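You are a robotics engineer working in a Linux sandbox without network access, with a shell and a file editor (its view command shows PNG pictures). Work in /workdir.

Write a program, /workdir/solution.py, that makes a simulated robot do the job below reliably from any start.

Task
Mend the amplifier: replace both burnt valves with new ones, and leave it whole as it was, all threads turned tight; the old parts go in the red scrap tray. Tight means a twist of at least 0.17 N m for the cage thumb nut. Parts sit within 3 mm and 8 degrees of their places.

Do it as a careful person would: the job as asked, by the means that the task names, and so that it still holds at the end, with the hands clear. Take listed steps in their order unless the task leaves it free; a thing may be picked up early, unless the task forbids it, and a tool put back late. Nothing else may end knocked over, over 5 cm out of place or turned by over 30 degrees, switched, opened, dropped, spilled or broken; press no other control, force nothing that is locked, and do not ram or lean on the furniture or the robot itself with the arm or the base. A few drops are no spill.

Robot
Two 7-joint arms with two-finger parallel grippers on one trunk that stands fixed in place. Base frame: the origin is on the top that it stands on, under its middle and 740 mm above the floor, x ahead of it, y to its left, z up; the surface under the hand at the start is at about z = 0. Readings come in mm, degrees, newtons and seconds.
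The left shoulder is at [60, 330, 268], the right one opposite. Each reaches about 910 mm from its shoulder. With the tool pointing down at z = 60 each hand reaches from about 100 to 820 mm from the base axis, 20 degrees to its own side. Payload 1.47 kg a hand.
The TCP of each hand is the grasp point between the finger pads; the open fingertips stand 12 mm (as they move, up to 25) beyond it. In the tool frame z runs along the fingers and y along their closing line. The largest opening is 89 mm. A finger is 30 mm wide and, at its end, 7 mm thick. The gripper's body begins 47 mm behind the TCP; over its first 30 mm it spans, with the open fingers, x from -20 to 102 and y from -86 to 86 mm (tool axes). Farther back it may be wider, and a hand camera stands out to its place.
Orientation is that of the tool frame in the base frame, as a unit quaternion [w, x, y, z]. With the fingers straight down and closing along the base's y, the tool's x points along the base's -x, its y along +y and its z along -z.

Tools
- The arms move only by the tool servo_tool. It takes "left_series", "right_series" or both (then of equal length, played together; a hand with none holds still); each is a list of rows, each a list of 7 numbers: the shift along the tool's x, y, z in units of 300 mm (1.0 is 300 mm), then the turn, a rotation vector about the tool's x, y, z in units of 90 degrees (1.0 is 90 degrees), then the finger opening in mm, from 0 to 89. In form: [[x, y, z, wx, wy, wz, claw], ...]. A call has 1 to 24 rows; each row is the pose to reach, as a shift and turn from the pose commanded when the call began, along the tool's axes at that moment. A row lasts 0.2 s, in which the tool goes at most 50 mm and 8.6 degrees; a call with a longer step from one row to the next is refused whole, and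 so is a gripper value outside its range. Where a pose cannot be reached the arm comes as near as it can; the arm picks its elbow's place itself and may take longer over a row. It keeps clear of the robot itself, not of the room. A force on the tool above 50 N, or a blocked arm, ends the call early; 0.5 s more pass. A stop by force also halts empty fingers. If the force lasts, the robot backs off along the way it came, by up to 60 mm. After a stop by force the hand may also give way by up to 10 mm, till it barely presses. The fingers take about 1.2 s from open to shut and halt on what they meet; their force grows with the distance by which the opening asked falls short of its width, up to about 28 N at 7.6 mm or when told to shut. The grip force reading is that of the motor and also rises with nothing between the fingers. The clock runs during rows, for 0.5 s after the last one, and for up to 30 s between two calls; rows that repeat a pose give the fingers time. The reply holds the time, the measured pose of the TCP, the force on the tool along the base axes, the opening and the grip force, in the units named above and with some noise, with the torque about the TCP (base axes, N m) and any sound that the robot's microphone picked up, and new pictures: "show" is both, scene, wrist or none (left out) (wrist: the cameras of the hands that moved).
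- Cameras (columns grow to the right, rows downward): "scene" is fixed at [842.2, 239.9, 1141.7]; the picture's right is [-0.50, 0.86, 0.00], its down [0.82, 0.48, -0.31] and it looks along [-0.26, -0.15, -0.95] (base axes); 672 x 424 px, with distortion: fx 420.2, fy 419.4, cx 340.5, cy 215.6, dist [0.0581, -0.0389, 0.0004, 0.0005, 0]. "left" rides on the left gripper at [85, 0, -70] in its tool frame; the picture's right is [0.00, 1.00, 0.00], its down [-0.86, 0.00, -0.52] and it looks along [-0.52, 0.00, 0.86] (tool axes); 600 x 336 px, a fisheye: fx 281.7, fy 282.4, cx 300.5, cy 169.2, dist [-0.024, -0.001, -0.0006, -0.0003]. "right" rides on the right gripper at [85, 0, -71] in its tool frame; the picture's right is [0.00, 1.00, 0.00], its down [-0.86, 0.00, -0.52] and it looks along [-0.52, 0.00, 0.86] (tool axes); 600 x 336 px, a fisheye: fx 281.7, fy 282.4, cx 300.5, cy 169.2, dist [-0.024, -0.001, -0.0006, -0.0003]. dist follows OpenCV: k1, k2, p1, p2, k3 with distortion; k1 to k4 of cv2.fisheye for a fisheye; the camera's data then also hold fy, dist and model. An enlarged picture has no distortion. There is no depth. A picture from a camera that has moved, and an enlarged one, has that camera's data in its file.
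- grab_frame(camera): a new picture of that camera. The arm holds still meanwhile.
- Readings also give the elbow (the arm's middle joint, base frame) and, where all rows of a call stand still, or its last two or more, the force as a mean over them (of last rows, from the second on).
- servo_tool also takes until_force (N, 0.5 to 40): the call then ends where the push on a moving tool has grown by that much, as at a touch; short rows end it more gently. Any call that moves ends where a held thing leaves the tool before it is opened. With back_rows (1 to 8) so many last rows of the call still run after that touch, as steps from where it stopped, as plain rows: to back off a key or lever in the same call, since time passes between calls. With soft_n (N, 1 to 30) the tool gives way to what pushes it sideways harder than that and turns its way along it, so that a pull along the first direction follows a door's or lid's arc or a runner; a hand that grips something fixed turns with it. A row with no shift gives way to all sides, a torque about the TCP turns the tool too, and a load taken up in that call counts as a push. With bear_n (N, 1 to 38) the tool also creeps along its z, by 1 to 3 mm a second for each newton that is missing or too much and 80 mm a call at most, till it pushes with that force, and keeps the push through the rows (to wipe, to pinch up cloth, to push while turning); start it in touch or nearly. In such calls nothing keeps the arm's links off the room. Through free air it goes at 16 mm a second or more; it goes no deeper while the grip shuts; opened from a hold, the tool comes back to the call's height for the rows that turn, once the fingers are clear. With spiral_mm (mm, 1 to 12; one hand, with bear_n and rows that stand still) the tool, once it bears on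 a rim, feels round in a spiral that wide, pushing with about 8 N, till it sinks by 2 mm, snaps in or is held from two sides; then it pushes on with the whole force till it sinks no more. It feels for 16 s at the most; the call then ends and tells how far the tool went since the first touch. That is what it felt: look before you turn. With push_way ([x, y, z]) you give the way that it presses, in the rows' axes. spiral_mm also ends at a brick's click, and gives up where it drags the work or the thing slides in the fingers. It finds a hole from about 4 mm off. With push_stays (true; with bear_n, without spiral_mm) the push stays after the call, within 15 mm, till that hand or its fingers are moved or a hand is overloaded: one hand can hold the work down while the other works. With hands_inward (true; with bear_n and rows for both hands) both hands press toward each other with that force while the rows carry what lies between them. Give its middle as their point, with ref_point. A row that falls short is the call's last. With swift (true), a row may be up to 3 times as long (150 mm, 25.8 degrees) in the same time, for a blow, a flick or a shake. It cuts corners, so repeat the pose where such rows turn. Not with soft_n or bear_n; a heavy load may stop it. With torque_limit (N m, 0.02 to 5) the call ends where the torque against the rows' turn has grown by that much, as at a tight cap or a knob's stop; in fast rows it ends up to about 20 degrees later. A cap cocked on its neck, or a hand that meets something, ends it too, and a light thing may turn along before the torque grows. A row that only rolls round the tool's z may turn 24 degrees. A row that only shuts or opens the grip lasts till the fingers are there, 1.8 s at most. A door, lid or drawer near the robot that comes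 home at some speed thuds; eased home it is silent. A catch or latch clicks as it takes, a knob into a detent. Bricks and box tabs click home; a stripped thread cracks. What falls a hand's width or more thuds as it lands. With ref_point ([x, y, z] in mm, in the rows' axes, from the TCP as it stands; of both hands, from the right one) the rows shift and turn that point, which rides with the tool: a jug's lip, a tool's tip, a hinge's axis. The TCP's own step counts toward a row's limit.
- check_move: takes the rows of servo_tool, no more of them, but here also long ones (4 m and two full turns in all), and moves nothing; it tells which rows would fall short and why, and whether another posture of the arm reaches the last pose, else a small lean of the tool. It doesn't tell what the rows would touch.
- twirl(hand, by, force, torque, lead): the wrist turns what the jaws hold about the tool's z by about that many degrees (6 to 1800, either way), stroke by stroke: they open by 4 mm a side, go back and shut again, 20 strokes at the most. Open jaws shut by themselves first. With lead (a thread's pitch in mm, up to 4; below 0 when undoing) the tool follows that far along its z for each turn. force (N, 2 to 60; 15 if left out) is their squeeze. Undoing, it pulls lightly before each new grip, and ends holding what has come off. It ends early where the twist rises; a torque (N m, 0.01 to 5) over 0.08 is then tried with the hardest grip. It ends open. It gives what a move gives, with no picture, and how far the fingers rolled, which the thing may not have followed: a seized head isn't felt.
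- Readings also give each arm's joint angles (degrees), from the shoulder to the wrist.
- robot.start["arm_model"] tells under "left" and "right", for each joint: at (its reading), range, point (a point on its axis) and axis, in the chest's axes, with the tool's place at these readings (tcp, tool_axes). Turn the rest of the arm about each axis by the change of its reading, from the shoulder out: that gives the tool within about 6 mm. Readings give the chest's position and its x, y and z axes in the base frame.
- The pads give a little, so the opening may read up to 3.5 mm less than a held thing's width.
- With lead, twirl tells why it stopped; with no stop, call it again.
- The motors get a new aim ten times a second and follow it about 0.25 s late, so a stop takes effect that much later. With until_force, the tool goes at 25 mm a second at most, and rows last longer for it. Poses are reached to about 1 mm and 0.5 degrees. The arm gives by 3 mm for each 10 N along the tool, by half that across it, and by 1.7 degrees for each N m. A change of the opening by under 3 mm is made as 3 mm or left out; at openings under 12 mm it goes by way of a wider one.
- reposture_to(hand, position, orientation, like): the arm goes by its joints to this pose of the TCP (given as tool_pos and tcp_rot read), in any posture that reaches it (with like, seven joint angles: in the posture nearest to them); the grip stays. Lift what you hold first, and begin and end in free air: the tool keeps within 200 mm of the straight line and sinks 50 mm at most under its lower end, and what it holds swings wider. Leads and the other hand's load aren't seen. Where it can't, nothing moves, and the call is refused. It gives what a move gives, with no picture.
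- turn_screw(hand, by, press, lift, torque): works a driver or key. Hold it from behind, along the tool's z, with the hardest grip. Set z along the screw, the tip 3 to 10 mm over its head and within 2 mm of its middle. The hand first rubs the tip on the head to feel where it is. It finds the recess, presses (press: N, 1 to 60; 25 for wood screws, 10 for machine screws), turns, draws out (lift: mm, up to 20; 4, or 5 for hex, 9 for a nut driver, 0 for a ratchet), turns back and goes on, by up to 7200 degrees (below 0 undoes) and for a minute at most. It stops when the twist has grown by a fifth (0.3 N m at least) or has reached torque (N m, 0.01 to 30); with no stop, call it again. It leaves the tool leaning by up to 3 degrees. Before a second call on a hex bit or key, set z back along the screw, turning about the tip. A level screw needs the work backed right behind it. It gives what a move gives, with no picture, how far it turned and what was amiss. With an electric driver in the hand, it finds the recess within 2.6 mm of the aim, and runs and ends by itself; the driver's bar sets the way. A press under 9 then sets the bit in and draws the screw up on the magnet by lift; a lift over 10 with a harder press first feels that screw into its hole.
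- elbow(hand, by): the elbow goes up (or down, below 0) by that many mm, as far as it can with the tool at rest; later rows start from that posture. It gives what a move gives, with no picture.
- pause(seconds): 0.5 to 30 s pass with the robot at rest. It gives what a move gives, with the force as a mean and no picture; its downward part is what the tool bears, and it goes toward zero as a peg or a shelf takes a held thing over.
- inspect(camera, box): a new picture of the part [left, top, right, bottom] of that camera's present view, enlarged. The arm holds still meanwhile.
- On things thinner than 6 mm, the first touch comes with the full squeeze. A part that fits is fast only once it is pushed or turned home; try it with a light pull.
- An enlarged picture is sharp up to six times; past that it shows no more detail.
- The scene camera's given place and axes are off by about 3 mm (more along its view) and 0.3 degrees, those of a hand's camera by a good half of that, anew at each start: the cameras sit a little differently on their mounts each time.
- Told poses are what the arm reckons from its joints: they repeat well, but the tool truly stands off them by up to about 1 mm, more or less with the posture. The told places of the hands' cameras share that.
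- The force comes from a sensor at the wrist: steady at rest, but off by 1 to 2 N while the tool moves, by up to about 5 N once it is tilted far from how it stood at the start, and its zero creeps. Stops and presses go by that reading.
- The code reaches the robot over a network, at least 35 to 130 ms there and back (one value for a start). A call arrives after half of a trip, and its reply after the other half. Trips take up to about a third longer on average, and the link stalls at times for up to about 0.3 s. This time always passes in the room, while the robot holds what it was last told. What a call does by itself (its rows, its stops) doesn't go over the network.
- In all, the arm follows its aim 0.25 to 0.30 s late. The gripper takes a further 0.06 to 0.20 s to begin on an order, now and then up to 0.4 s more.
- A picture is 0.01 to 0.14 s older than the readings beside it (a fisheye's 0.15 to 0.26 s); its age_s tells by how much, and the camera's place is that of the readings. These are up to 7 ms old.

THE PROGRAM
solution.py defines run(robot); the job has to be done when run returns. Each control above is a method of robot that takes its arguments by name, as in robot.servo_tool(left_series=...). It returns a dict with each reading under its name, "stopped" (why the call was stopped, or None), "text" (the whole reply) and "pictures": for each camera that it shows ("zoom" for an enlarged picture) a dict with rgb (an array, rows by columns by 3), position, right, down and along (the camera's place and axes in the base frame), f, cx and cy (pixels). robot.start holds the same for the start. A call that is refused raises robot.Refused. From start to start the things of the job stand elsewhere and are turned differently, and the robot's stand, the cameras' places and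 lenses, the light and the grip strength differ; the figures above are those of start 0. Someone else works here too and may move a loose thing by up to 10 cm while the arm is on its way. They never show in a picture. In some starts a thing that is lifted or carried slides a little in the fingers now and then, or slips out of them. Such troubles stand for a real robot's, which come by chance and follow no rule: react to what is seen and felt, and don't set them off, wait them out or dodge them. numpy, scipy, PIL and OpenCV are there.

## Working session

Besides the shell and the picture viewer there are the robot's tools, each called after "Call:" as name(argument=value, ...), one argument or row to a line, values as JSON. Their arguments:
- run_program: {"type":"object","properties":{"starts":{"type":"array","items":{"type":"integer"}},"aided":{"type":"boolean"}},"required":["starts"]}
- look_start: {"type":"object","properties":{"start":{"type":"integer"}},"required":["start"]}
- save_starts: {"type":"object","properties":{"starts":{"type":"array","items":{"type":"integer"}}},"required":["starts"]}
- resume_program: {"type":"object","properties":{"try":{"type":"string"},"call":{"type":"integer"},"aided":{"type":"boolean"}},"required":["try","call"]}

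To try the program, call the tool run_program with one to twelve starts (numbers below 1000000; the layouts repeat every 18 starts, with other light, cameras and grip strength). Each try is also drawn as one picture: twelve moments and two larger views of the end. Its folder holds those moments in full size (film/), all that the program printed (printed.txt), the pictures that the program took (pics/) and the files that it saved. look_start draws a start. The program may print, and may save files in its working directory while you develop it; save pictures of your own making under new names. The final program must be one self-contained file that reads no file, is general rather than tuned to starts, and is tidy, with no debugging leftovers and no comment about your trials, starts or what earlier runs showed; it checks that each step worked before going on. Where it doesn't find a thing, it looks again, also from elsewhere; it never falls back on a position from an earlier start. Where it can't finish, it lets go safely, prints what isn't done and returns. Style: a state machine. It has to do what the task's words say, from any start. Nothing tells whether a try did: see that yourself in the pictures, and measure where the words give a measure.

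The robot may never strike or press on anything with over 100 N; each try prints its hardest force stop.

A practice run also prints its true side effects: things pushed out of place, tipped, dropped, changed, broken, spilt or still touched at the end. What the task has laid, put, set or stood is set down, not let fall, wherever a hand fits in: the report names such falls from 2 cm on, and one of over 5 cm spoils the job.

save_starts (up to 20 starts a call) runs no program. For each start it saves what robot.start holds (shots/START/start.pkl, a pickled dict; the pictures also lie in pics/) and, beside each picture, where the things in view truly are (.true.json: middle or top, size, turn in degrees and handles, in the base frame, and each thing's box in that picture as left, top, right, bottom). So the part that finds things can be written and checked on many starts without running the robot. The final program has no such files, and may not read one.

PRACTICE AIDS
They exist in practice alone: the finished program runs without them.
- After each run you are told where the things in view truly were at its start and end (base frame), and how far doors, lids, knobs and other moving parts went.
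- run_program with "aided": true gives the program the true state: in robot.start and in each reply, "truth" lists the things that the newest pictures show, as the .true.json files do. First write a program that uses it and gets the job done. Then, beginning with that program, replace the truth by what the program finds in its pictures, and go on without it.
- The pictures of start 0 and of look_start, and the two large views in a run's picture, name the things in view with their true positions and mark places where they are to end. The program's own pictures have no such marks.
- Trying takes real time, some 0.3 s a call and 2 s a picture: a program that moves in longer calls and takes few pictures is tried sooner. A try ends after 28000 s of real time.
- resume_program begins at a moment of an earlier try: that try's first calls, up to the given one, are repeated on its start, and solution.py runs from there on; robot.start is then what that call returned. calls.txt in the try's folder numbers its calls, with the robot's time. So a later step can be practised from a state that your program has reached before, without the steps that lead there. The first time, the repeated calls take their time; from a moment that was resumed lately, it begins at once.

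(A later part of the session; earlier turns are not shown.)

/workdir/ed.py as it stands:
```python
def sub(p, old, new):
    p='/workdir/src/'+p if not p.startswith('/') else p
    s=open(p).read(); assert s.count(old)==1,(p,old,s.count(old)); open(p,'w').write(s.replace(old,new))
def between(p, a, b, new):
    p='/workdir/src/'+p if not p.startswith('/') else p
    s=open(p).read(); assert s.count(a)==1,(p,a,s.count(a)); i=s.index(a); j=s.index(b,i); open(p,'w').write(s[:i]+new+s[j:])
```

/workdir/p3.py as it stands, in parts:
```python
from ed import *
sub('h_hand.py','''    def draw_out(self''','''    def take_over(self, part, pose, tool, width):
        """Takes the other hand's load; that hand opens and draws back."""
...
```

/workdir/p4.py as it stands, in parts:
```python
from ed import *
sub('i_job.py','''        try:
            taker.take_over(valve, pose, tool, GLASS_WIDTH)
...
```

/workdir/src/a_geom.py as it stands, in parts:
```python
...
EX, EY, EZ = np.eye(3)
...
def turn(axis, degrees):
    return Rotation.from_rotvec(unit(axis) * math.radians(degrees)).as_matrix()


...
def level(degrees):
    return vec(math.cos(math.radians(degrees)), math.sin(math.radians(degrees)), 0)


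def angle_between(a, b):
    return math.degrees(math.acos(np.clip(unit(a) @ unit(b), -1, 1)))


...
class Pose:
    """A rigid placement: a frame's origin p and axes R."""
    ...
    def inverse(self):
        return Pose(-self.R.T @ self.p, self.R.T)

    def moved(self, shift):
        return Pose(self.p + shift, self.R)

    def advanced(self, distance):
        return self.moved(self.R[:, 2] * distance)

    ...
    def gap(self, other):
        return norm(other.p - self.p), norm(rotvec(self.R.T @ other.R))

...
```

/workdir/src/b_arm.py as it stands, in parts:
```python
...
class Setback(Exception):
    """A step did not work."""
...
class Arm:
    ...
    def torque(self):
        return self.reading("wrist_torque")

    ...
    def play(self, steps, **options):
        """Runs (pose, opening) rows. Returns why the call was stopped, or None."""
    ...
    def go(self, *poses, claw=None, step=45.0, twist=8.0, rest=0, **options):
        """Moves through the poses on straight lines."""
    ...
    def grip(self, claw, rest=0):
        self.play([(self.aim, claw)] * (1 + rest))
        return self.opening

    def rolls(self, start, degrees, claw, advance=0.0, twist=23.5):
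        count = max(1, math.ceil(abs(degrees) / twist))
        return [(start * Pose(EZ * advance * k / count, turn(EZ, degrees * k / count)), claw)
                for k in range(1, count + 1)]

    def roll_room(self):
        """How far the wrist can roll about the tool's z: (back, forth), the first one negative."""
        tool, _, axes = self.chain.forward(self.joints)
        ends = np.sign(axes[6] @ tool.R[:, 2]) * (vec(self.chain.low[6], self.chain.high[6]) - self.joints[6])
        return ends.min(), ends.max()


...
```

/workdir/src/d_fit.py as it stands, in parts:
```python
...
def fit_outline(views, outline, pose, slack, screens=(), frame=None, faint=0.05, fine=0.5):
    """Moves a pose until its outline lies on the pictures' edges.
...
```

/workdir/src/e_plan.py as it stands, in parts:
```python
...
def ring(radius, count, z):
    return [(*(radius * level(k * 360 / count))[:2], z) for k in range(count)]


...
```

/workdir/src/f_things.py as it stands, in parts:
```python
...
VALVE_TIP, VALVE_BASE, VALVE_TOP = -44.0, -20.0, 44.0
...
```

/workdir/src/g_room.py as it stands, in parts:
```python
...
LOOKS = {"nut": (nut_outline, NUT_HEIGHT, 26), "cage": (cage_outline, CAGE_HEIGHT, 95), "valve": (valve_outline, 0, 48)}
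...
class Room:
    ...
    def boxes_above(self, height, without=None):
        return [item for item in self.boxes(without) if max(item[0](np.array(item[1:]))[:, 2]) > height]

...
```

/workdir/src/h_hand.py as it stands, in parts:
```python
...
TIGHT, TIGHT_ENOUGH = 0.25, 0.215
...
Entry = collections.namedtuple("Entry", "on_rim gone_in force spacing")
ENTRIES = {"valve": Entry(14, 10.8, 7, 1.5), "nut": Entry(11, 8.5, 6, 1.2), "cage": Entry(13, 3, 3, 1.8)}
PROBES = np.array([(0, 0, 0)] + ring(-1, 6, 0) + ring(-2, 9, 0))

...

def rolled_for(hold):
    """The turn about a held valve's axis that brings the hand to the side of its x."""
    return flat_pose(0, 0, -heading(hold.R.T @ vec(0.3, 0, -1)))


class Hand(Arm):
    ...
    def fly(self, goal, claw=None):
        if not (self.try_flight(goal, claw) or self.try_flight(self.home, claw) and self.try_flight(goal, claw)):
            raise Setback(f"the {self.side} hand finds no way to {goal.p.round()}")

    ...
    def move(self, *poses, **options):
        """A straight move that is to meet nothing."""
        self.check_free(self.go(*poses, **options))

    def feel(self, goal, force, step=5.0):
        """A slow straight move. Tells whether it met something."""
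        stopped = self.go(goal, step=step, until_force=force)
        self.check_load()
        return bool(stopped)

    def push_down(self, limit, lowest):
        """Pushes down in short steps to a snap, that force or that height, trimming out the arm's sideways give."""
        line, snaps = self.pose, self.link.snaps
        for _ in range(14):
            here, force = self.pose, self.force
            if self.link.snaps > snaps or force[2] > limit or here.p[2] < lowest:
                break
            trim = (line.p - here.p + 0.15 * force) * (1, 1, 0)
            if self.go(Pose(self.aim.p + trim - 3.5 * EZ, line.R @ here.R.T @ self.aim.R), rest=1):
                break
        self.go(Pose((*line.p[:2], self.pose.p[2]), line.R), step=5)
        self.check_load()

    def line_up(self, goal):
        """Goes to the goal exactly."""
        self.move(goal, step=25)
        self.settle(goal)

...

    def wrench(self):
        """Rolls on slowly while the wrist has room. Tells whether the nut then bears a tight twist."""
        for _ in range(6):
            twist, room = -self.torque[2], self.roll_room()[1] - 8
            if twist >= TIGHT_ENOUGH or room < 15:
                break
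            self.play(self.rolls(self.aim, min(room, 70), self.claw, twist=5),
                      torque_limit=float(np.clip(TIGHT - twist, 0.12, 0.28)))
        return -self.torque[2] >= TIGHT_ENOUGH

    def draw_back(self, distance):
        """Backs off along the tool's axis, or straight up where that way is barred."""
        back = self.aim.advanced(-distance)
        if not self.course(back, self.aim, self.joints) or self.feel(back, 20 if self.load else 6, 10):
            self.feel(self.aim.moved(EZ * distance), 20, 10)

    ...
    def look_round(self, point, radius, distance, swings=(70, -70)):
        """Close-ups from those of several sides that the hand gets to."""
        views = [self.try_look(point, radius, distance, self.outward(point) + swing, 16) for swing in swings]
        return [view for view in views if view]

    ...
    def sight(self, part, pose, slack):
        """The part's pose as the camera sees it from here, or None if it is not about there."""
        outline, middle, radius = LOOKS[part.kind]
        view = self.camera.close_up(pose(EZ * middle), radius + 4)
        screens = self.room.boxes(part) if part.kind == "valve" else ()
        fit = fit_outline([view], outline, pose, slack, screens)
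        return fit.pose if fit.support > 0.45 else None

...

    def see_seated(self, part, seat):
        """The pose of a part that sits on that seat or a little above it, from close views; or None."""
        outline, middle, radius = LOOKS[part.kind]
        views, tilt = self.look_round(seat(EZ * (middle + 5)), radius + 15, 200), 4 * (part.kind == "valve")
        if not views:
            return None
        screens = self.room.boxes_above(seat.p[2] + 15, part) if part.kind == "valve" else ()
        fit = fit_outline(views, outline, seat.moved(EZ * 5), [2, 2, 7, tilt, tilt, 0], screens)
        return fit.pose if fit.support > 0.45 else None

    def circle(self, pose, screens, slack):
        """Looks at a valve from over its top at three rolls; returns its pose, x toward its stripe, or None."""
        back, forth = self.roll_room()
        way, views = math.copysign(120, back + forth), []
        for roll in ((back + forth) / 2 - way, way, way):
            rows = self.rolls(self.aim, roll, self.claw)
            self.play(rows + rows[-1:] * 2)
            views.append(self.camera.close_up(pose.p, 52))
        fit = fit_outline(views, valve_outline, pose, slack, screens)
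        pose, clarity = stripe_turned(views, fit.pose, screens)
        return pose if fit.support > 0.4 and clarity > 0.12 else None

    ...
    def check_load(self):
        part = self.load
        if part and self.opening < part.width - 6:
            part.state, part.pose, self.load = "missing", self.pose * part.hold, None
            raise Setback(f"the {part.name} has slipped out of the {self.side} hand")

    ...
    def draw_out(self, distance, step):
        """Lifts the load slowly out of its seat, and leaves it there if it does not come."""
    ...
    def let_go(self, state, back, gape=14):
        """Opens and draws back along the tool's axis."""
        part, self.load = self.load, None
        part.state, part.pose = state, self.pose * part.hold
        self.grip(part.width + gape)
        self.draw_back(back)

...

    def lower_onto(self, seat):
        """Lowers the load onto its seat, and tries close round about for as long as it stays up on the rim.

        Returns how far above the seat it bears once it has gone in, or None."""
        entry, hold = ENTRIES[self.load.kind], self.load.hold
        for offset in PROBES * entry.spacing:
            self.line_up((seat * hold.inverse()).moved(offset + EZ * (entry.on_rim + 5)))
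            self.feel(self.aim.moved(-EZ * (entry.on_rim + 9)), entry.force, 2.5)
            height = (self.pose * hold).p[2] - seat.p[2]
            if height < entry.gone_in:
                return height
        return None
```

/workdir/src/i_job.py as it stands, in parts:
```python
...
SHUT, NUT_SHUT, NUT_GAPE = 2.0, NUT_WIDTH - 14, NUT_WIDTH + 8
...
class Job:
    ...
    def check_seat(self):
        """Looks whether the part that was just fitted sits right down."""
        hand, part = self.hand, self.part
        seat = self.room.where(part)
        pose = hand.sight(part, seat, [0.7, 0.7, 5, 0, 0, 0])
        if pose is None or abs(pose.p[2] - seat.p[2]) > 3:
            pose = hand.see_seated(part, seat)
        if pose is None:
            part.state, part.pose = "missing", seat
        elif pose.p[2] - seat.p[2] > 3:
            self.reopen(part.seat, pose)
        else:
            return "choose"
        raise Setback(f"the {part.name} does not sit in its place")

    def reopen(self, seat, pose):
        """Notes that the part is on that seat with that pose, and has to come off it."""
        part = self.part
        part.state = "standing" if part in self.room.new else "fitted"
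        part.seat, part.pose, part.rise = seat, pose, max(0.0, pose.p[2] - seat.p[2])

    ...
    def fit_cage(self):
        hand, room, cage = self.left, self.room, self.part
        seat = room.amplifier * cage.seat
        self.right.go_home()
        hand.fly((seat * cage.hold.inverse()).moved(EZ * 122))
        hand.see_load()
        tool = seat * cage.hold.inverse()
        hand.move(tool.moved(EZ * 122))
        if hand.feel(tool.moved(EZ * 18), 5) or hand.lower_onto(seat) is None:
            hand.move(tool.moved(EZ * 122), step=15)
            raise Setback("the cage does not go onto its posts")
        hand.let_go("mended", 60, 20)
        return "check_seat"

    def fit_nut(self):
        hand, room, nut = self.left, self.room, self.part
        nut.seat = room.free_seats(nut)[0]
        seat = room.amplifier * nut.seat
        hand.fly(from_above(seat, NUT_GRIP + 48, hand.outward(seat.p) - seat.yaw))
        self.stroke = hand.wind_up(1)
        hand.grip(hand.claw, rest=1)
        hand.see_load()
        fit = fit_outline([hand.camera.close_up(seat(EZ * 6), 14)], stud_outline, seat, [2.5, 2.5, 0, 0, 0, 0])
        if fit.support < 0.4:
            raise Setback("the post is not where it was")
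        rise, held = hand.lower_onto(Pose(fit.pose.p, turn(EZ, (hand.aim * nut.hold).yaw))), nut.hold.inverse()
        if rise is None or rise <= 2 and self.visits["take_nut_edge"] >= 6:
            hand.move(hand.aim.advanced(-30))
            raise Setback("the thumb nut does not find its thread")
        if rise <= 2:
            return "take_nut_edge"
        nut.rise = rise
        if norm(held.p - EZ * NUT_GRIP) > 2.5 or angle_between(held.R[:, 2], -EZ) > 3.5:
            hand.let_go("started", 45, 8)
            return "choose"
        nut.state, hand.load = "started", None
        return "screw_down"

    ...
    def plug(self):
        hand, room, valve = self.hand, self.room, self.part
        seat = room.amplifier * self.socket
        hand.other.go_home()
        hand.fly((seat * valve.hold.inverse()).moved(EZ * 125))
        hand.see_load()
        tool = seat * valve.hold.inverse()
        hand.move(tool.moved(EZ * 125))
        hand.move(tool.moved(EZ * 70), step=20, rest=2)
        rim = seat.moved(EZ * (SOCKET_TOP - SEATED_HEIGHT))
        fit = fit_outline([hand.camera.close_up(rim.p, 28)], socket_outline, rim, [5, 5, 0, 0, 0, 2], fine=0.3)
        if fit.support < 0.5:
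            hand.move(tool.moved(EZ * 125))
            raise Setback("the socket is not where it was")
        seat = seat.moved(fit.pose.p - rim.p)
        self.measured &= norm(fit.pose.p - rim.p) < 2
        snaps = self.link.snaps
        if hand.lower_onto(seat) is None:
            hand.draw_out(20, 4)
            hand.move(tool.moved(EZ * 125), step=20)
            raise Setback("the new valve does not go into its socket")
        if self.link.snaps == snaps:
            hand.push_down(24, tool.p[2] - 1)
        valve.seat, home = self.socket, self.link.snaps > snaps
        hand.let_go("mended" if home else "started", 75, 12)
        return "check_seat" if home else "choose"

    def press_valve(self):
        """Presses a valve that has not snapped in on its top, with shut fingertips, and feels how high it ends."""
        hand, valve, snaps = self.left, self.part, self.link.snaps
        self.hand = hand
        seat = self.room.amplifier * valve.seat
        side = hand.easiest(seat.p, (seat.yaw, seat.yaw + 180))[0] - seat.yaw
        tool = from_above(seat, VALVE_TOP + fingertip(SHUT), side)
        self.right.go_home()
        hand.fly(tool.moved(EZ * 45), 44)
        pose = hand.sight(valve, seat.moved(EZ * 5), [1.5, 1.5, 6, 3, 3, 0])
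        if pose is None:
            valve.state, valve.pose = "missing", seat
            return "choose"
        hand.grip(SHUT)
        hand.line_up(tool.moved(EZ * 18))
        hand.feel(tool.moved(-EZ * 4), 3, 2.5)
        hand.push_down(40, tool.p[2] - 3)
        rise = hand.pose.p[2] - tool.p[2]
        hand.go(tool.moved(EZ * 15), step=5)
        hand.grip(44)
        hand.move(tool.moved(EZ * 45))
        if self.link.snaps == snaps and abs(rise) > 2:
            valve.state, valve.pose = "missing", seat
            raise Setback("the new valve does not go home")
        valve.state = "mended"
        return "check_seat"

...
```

View /workdir/v/lean.png

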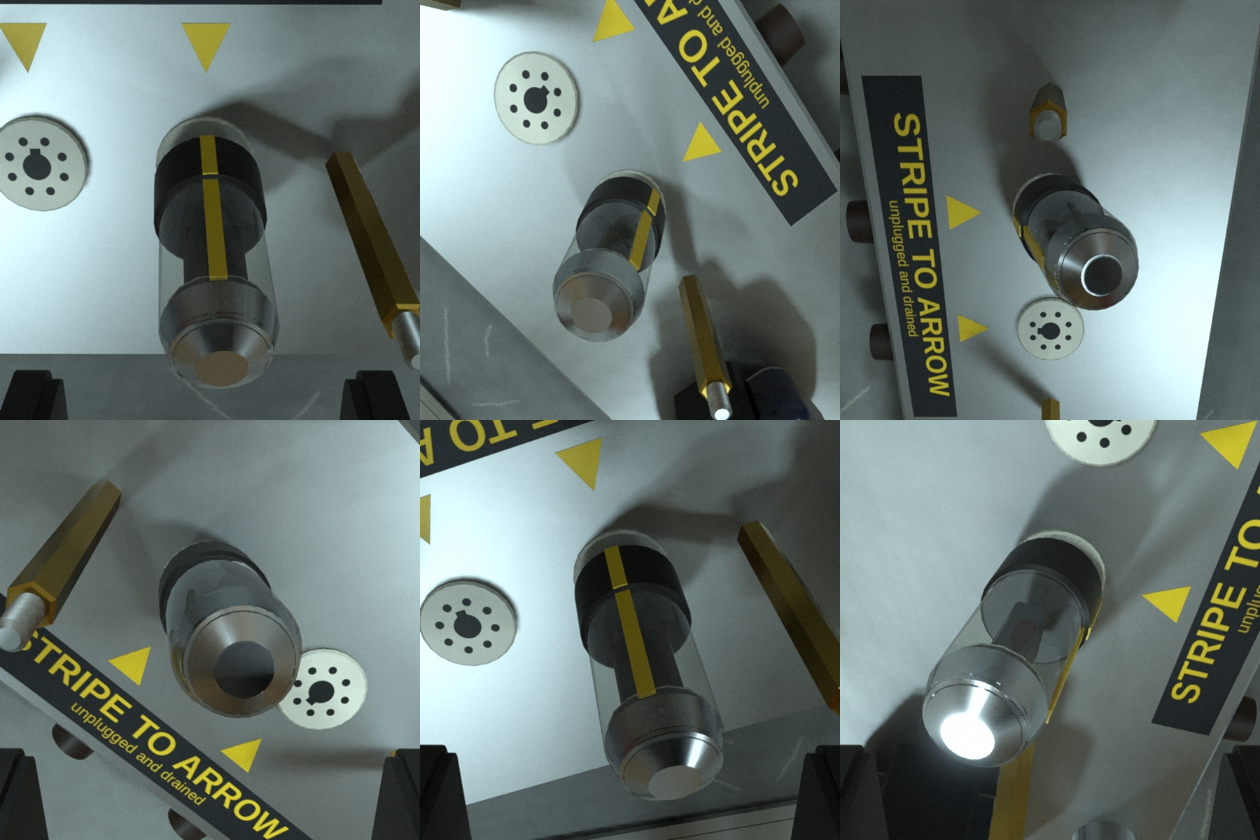

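```bash
cd /workdir && python3 - <<'EOF'
from ed import *
between('h_hand.py', '    def push_down(', '    def line_up(', '''    def push_down(self, limit, lowest, idle_twist=None):
        """Pushes down in short steps to a snap, that force or that height, trimming out the arm's sideways give.

        Given the twist that the wrist reads in free air, it also turns the way that a key leads the load."""
        line, snaps = self.pose, self.link.snaps
        for _ in range(14):
            here, force = self.pose, self.force
            if self.link.snaps > snaps or force[2] > limit or here.p[2] < lowest:
                break
            if idle_twist is not None:
                line = Pose(line.p, turn(EZ, np.clip(30 * (self.torque[2] - idle_twist), -2, 2)) @ line.R)
            trim = (line.p - here.p + 0.15 * force) * (1, 1, 0)
            if self.go(Pose(self.aim.p + trim - 3.5 * EZ, line.R @ here.R.T @ self.aim.R), rest=1):
                break
        self.go(Pose((*line.p[:2], self.pose.p[2]), line.R), step=5)
        self.check_load()

''')
between('h_hand.py', '    def wrench(self):', '    def draw_back(', '''    def wrench(self):
        """Rolls on slowly while the wrist has room. Tells whether the nut bears a tight twist, or thrice halts one."""
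        halts = 0
        for _ in range(6):
            start, twist, room = self.aim, -self.torque[2], self.roll_room()[1] - 8
            if twist >= TIGHT_ENOUGH or halts == 3 or room < 15:
                break
            growth = float(np.clip(TIGHT - twist, 0.12, 0.32))
            stopped = self.play(self.rolls(start, min(room, 70), self.claw, twist=5), torque_limit=growth)
            halts += bool(stopped) and twist + growth >= TIGHT_ENOUGH and start.gap(self.aim)[1] < 10
        return halts == 3 or -self.torque[2] >= TIGHT_ENOUGH

''')
s=open('src/h_hand.py').read(); i=s.index('    def lower_onto(')
s=s[:i]+'''    def lower_onto(self, seat):
        """Lowers the load onto its seat, and close round about while it stays on the rim. Tells whether it went in.

        A load that meets the rim early has slid down between the fingers."""
        part, entry = self.load, ENTRIES[self.load.kind]
        for offset in PROBES * entry.spacing:
            self.line_up((seat * part.hold.inverse()).moved(offset + EZ * (entry.on_rim + 5)))
            self.feel(self.aim.moved(-EZ * (entry.on_rim + 9)), entry.force, 2.5)
            height = self.height_over(seat)
            if height < entry.gone_in:
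                return True
            part.hold = part.hold.advanced(min(0, entry.on_rim - height))
        return False

    def height_over(self, seat):
        return (self.pose * self.load.hold).p[2] - seat.p[2]


'''
open('src/h_hand.py','w').write(s)
sub('h_hand.py', '"cage": Entry(13, 3, 3, 1.8)}', '"cage": Entry(13, 7, 3, 1.8)}')
sub('h_hand.py', 'PROBES = np.array([(0, 0, 0)] + ring(-1, 6, 0) + ring(-2, 9, 0))', 'PROBES = np.array(ring(0, 1, 0) + ring(-1, 6, 0) + ring(0, 1, 0) + ring(-2, 9, 0))')
between('h_hand.py', '    def see_seated(', '    def circle(', '''    def see_seated(self, part, seat):
        """The pose of a part that sits on that seat or a little above it, from close views; or None."""
        outline, middle, radius = LOOKS[part.kind]
        views, raised = self.look_round(seat(EZ * (middle + 5)), radius + 15, 200), seat.moved(EZ * 5)
        if not views:
            return None
        if part.kind != "valve":
            fit = fit_outline(views, outline, raised, [2, 2, 7, 0, 0, 0])
            return fit.pose if fit.support > 0.45 else None
        screens, merits = self.room.boxes_above(seat.p[2] + 15, part), {}
        for way, lean in [(0, 0)] + [(way, 10) for way in range(0, 360, 45)]:
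            guess = raised * Pose(-EZ * VALVE_TOP, turn(level(way), lean)).advanced(VALVE_TOP)
            fit = fit_outline(views, outline, guess, [2.5, 2.5, 7, 4, 4, 0], screens)
            merits[fit.support - lean / 100] = fit.pose
        return merits[max(merits)] if max(merits) > 0.45 else None

''')
sub('h_hand.py', '''def rolled_for(hold):''', '''def leans(pose):
    return angle_between(pose.R[:, 2], EZ) > 4


def rolled_for(hold):''')
sub('i_job.py', '        elif pose.p[2] - seat.p[2] > 3:\n            self.reopen', '        elif pose.p[2] - seat.p[2] > 3 or leans(pose):\n            self.reopen')
sub('i_job.py', 'if hand.feel(tool.moved(EZ * 18), 5) or hand.lower_onto(seat) is None:', 'if hand.feel(tool.moved(EZ * 22), 5) or not hand.lower_onto(seat):')
between('i_job.py', '        rise, held = hand.lower_onto(', '            hand.move(hand.aim.advanced(-30))', '''        went_in = hand.lower_onto(Pose(fit.pose.p, turn(EZ, (hand.aim * nut.hold).yaw)))
        rise, held = hand.height_over(seat), nut.hold.inverse()
        if not went_in or rise <= 2 and self.visits["take_nut_edge"] >= 6:
''')
between('i_job.py', '''        snaps = self.link.snaps
        if hand.lower_onto(seat) is None:''', '''        hand.let_go("mended" if home''', '''        snaps, idle_twist = self.link.snaps, hand.torque[2]
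        if hand.lower_onto(seat) and self.link.snaps == snaps:
            hand.push_down(27, tool.p[2] - 1, idle_twist)
        home = self.link.snaps > snaps
        if not home and hand.height_over(seat) > 5.5:
            hand.draw_out(20, 4)
            hand.move(tool.moved(EZ * 125), step=20)
            self.purpose = "set_aside"
            raise Setback("the new valve does not go into its socket")
        valve.seat = self.socket
''')
between('i_job.py', '''        hand.fly(tool.moved(EZ * 45), 44)
        pose = hand.sight(valve''', '''        hand.grip(SHUT)''', '''        pose = hand.see_seated(valve, seat)
        if pose is None:
            valve.state, valve.pose = "missing", seat
            return "choose"
        if leans(pose):
            self.reopen(valve.seat, pose)
            return "choose"
        hand.fly(tool.moved(EZ * 45), 44)
''')
EOF
grep -n "def advanced" -A4 src/a_geom.py; grep -n "VALVE_TOP" src/f_things.py | head -3; sed -n '/    def plug(self)/,/    # ---- setbacks/p' src/i_job.py; awk 'length>120' src/[a-z]_*.py
```

```text
94:    def advanced(self, distance):
95-        return self.moved(self.R[:, 2] * distance)
96-
97-    def toward(self, other, share):
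98-        w = rotvec(self.R.T @ other.R)
157:VALVE_TIP, VALVE_BASE, VALVE_TOP = -44.0, -20.0, 44.0
171:    if eye[2] > VALVE_TOP + 0.3 * math.hypot(eye[0], eye[1]):
    def plug(self):
        hand, room, valve = self.hand, self.room, self.part
        seat = room.amplifier * self.socket
        hand.other.go_home()
        hand.fly((seat * valve.hold.inverse()).moved(EZ * 125))
        hand.see_load()
        tool = seat * valve.hold.inverse()
        hand.move(tool.moved(EZ * 125))
        hand.move(tool.moved(EZ * 70), step=20, rest=2)
        rim = seat.moved(EZ * (SOCKET_TOP - SEATED_HEIGHT))
        fit = fit_outline([hand.camera.close_up(rim.p, 28)], socket_outline, rim, [5, 5, 0, 0, 0, 2], fine=0.3)
        if fit.support < 0.5:
            hand.move(tool.moved(EZ * 125))
            raise Setback("the socket is not where it was")
        seat = seat.moved(fit.pose.p - rim.p)
        self.measured &= norm(fit.pose.p - rim.p) < 2
        snaps, idle_twist = self.link.snaps, hand.torque[2]
        if hand.lower_onto(seat) and self.link.snaps == snaps:
            hand.push_down(27, tool.p[2] - 1, idle_twist)
        home = self.link.snaps > snaps
        if not home and hand.height_over(seat) > 5.5:
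            hand.draw_out(20, 4)
            hand.move(tool.moved(EZ * 125), step=20)
            self.purpose = "set_aside"
            raise Setback("the new valve does not go into its socket")
        valve.seat = self.socket
        hand.let_go("mended" if home else "started", 75, 12)
        return "check_seat" if home else "choose"

    def press_valve(self):
        """Presses a valve that has not snapped in on its top, with shut fingertips, and feels how high it ends."""
        hand, valve, snaps = self.left, self.part, self.link.snaps
        self.hand = hand
        seat = self.room.amplifier * valve.seat
        side = hand.easiest(seat.p, (seat.yaw, seat.yaw + 180))[0] - seat.yaw
        tool = from_above(seat, VALVE_TOP + fingertip(SHUT), side)
        self.right.go_home()
        pose = hand.see_seated(valve, seat)
        if pose is None:
            valve.state, valve.pose = "missing", seat
            return "choose"
        if leans(pose):
            self.reopen(valve.seat, pose)
            return "choose"
        hand.fly(tool.moved(EZ * 45), 44)
        hand.grip(SHUT)
        hand.line_up(tool.moved(EZ * 18))
        hand.feel(tool.moved(-EZ * 4), 3, 2.5)
        hand.push_down(40, tool.p[2] - 3)
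        rise = hand.pose.p[2] - tool.p[2]
        hand.go(tool.moved(EZ * 15), step=5)
        hand.grip(44)
        hand.move(tool.moved(EZ * 45))
        if self.link.snaps == snaps and abs(rise) > 2:
            valve.state, valve.pose = "missing", seat
            raise Setback("the new valve does not go home")
        valve.state = "mended"
        return "check_seat"

    # ---- setbacks, and the end
```

```bash
cd /workdir; ls; cat mk.sh; cat mocks.sh; wc -l src/*.py
```

```text
__pycache__
dbg.py
ed.py
lab.py
m1.py
m2.py
m3.py
m4.py
m5.py
m6.py
m7.py
m8.py
m_a.txt
m_b.txt
mk.sh
mock.py
mocks.sh
mont.py
old
p1.py
p2.py
p3.py
p4.py
pics
pk.py
runs
shots
solution.py
src
start0
sumtruth.py
t1.py
t10.py
t11.py
t12.py
t13.py
t14.py
t15.py
t16.py
t17.py
t18.py
t19.py
t2.py
t20.py
t21.py
t22.py
t23.py
t24.py
t25.py
t26.py
t27.py
t28.py
t29.py
t3.py
t30.py
t31.py
t32.py
t33.py
t34.py
t35.py
t36.py
t37.py
t38.py
t39.py
t4.py
t40.py
t41.py
t42.py
t43.py
t44.py
t45.py
t46.py
t47.py
t48.py
t49.py
t5.py
t6.py
t7.py
t8.py
t9.py
ts.sh
tt.sh
tv.sh
v
#!/bin/bash
# mk.sh name... : solution.py = library + named parts
cd /workdir/src; cat [a-z]_*.py $(for n in "$@"; do echo $n.py; done) > ../solution.py; python3 -m py_compile ../solution.py
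#!/bin/bash
cd /workdir; python3 mock.py $(seq 0 17) > m_a.txt 2>&1 & 
cd /workdir; python3 mock.py $(seq 18 35) > m_b.txt 2>&1; wait
cat m_a.txt m_b.txt | grep -v "is mended" | grep -v "OK.*report \[\]$" | cut -c1-250; echo "ok: $(cat m_a.txt m_b.txt | grep -c 'OK.*report \[\]$')"; grep -h "set_aside\|<" m_a.txt m_b.txt | cut -c1-90
   147 src/a_geom.py
   251 src/b_arm.py
    70 src/base0.py
   136 src/c_view.py
   200 src/d_fit.py
    91 src/dev.py
    19 src/e1.py
     1 src/e10.py
     3 src/e11.py
     3 src/e12.py
    29 src/e13.py
     4 src/e14.py
    23 src/e15.py
    27 src/e16.py
    17 src/e17.py
    10 src/e18.py
    33 src/e19.py
    22 src/e2.py
     5 src/e20.py
    18 src/e21.py
    31 src/e3.py
    25 src/e4.py
    57 src/e5.py
    39 src/e6.py
    25 src/e7.py
    17 src/e8.py
    32 src/e9.py
    79 src/e_plan.py
   257 src/f_things.py
   169 src/g_room.py
   572 src/h_hand.py
   732 src/i_job.py
  3144 total
```

```bash
cd /workdir; export OMP_NUM_THREADS=1; time ./mocks.sh 2>&1 | tail -20
```

```text
ok: 36
13 OK sim 550s calls 249+0 cpu 14s roll_away set_aside fetch_part[410, 42] fetch_part[422,
16 OK sim 584s calls 278+1 cpu 14s roll_away roll_away set_aside fetch_part[434, 18] fetch
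30 OK sim 554s calls 248+0 cpu 13s roll_away set_aside fetch_part[338, -186] fetch_part[45
31 OK sim 556s calls 249+1 cpu 14s roll_away set_aside fetch_part[410, 42] fetch_part[422,
real	3m17.001s
user	6m21.946s
sys	0m6.396s
```

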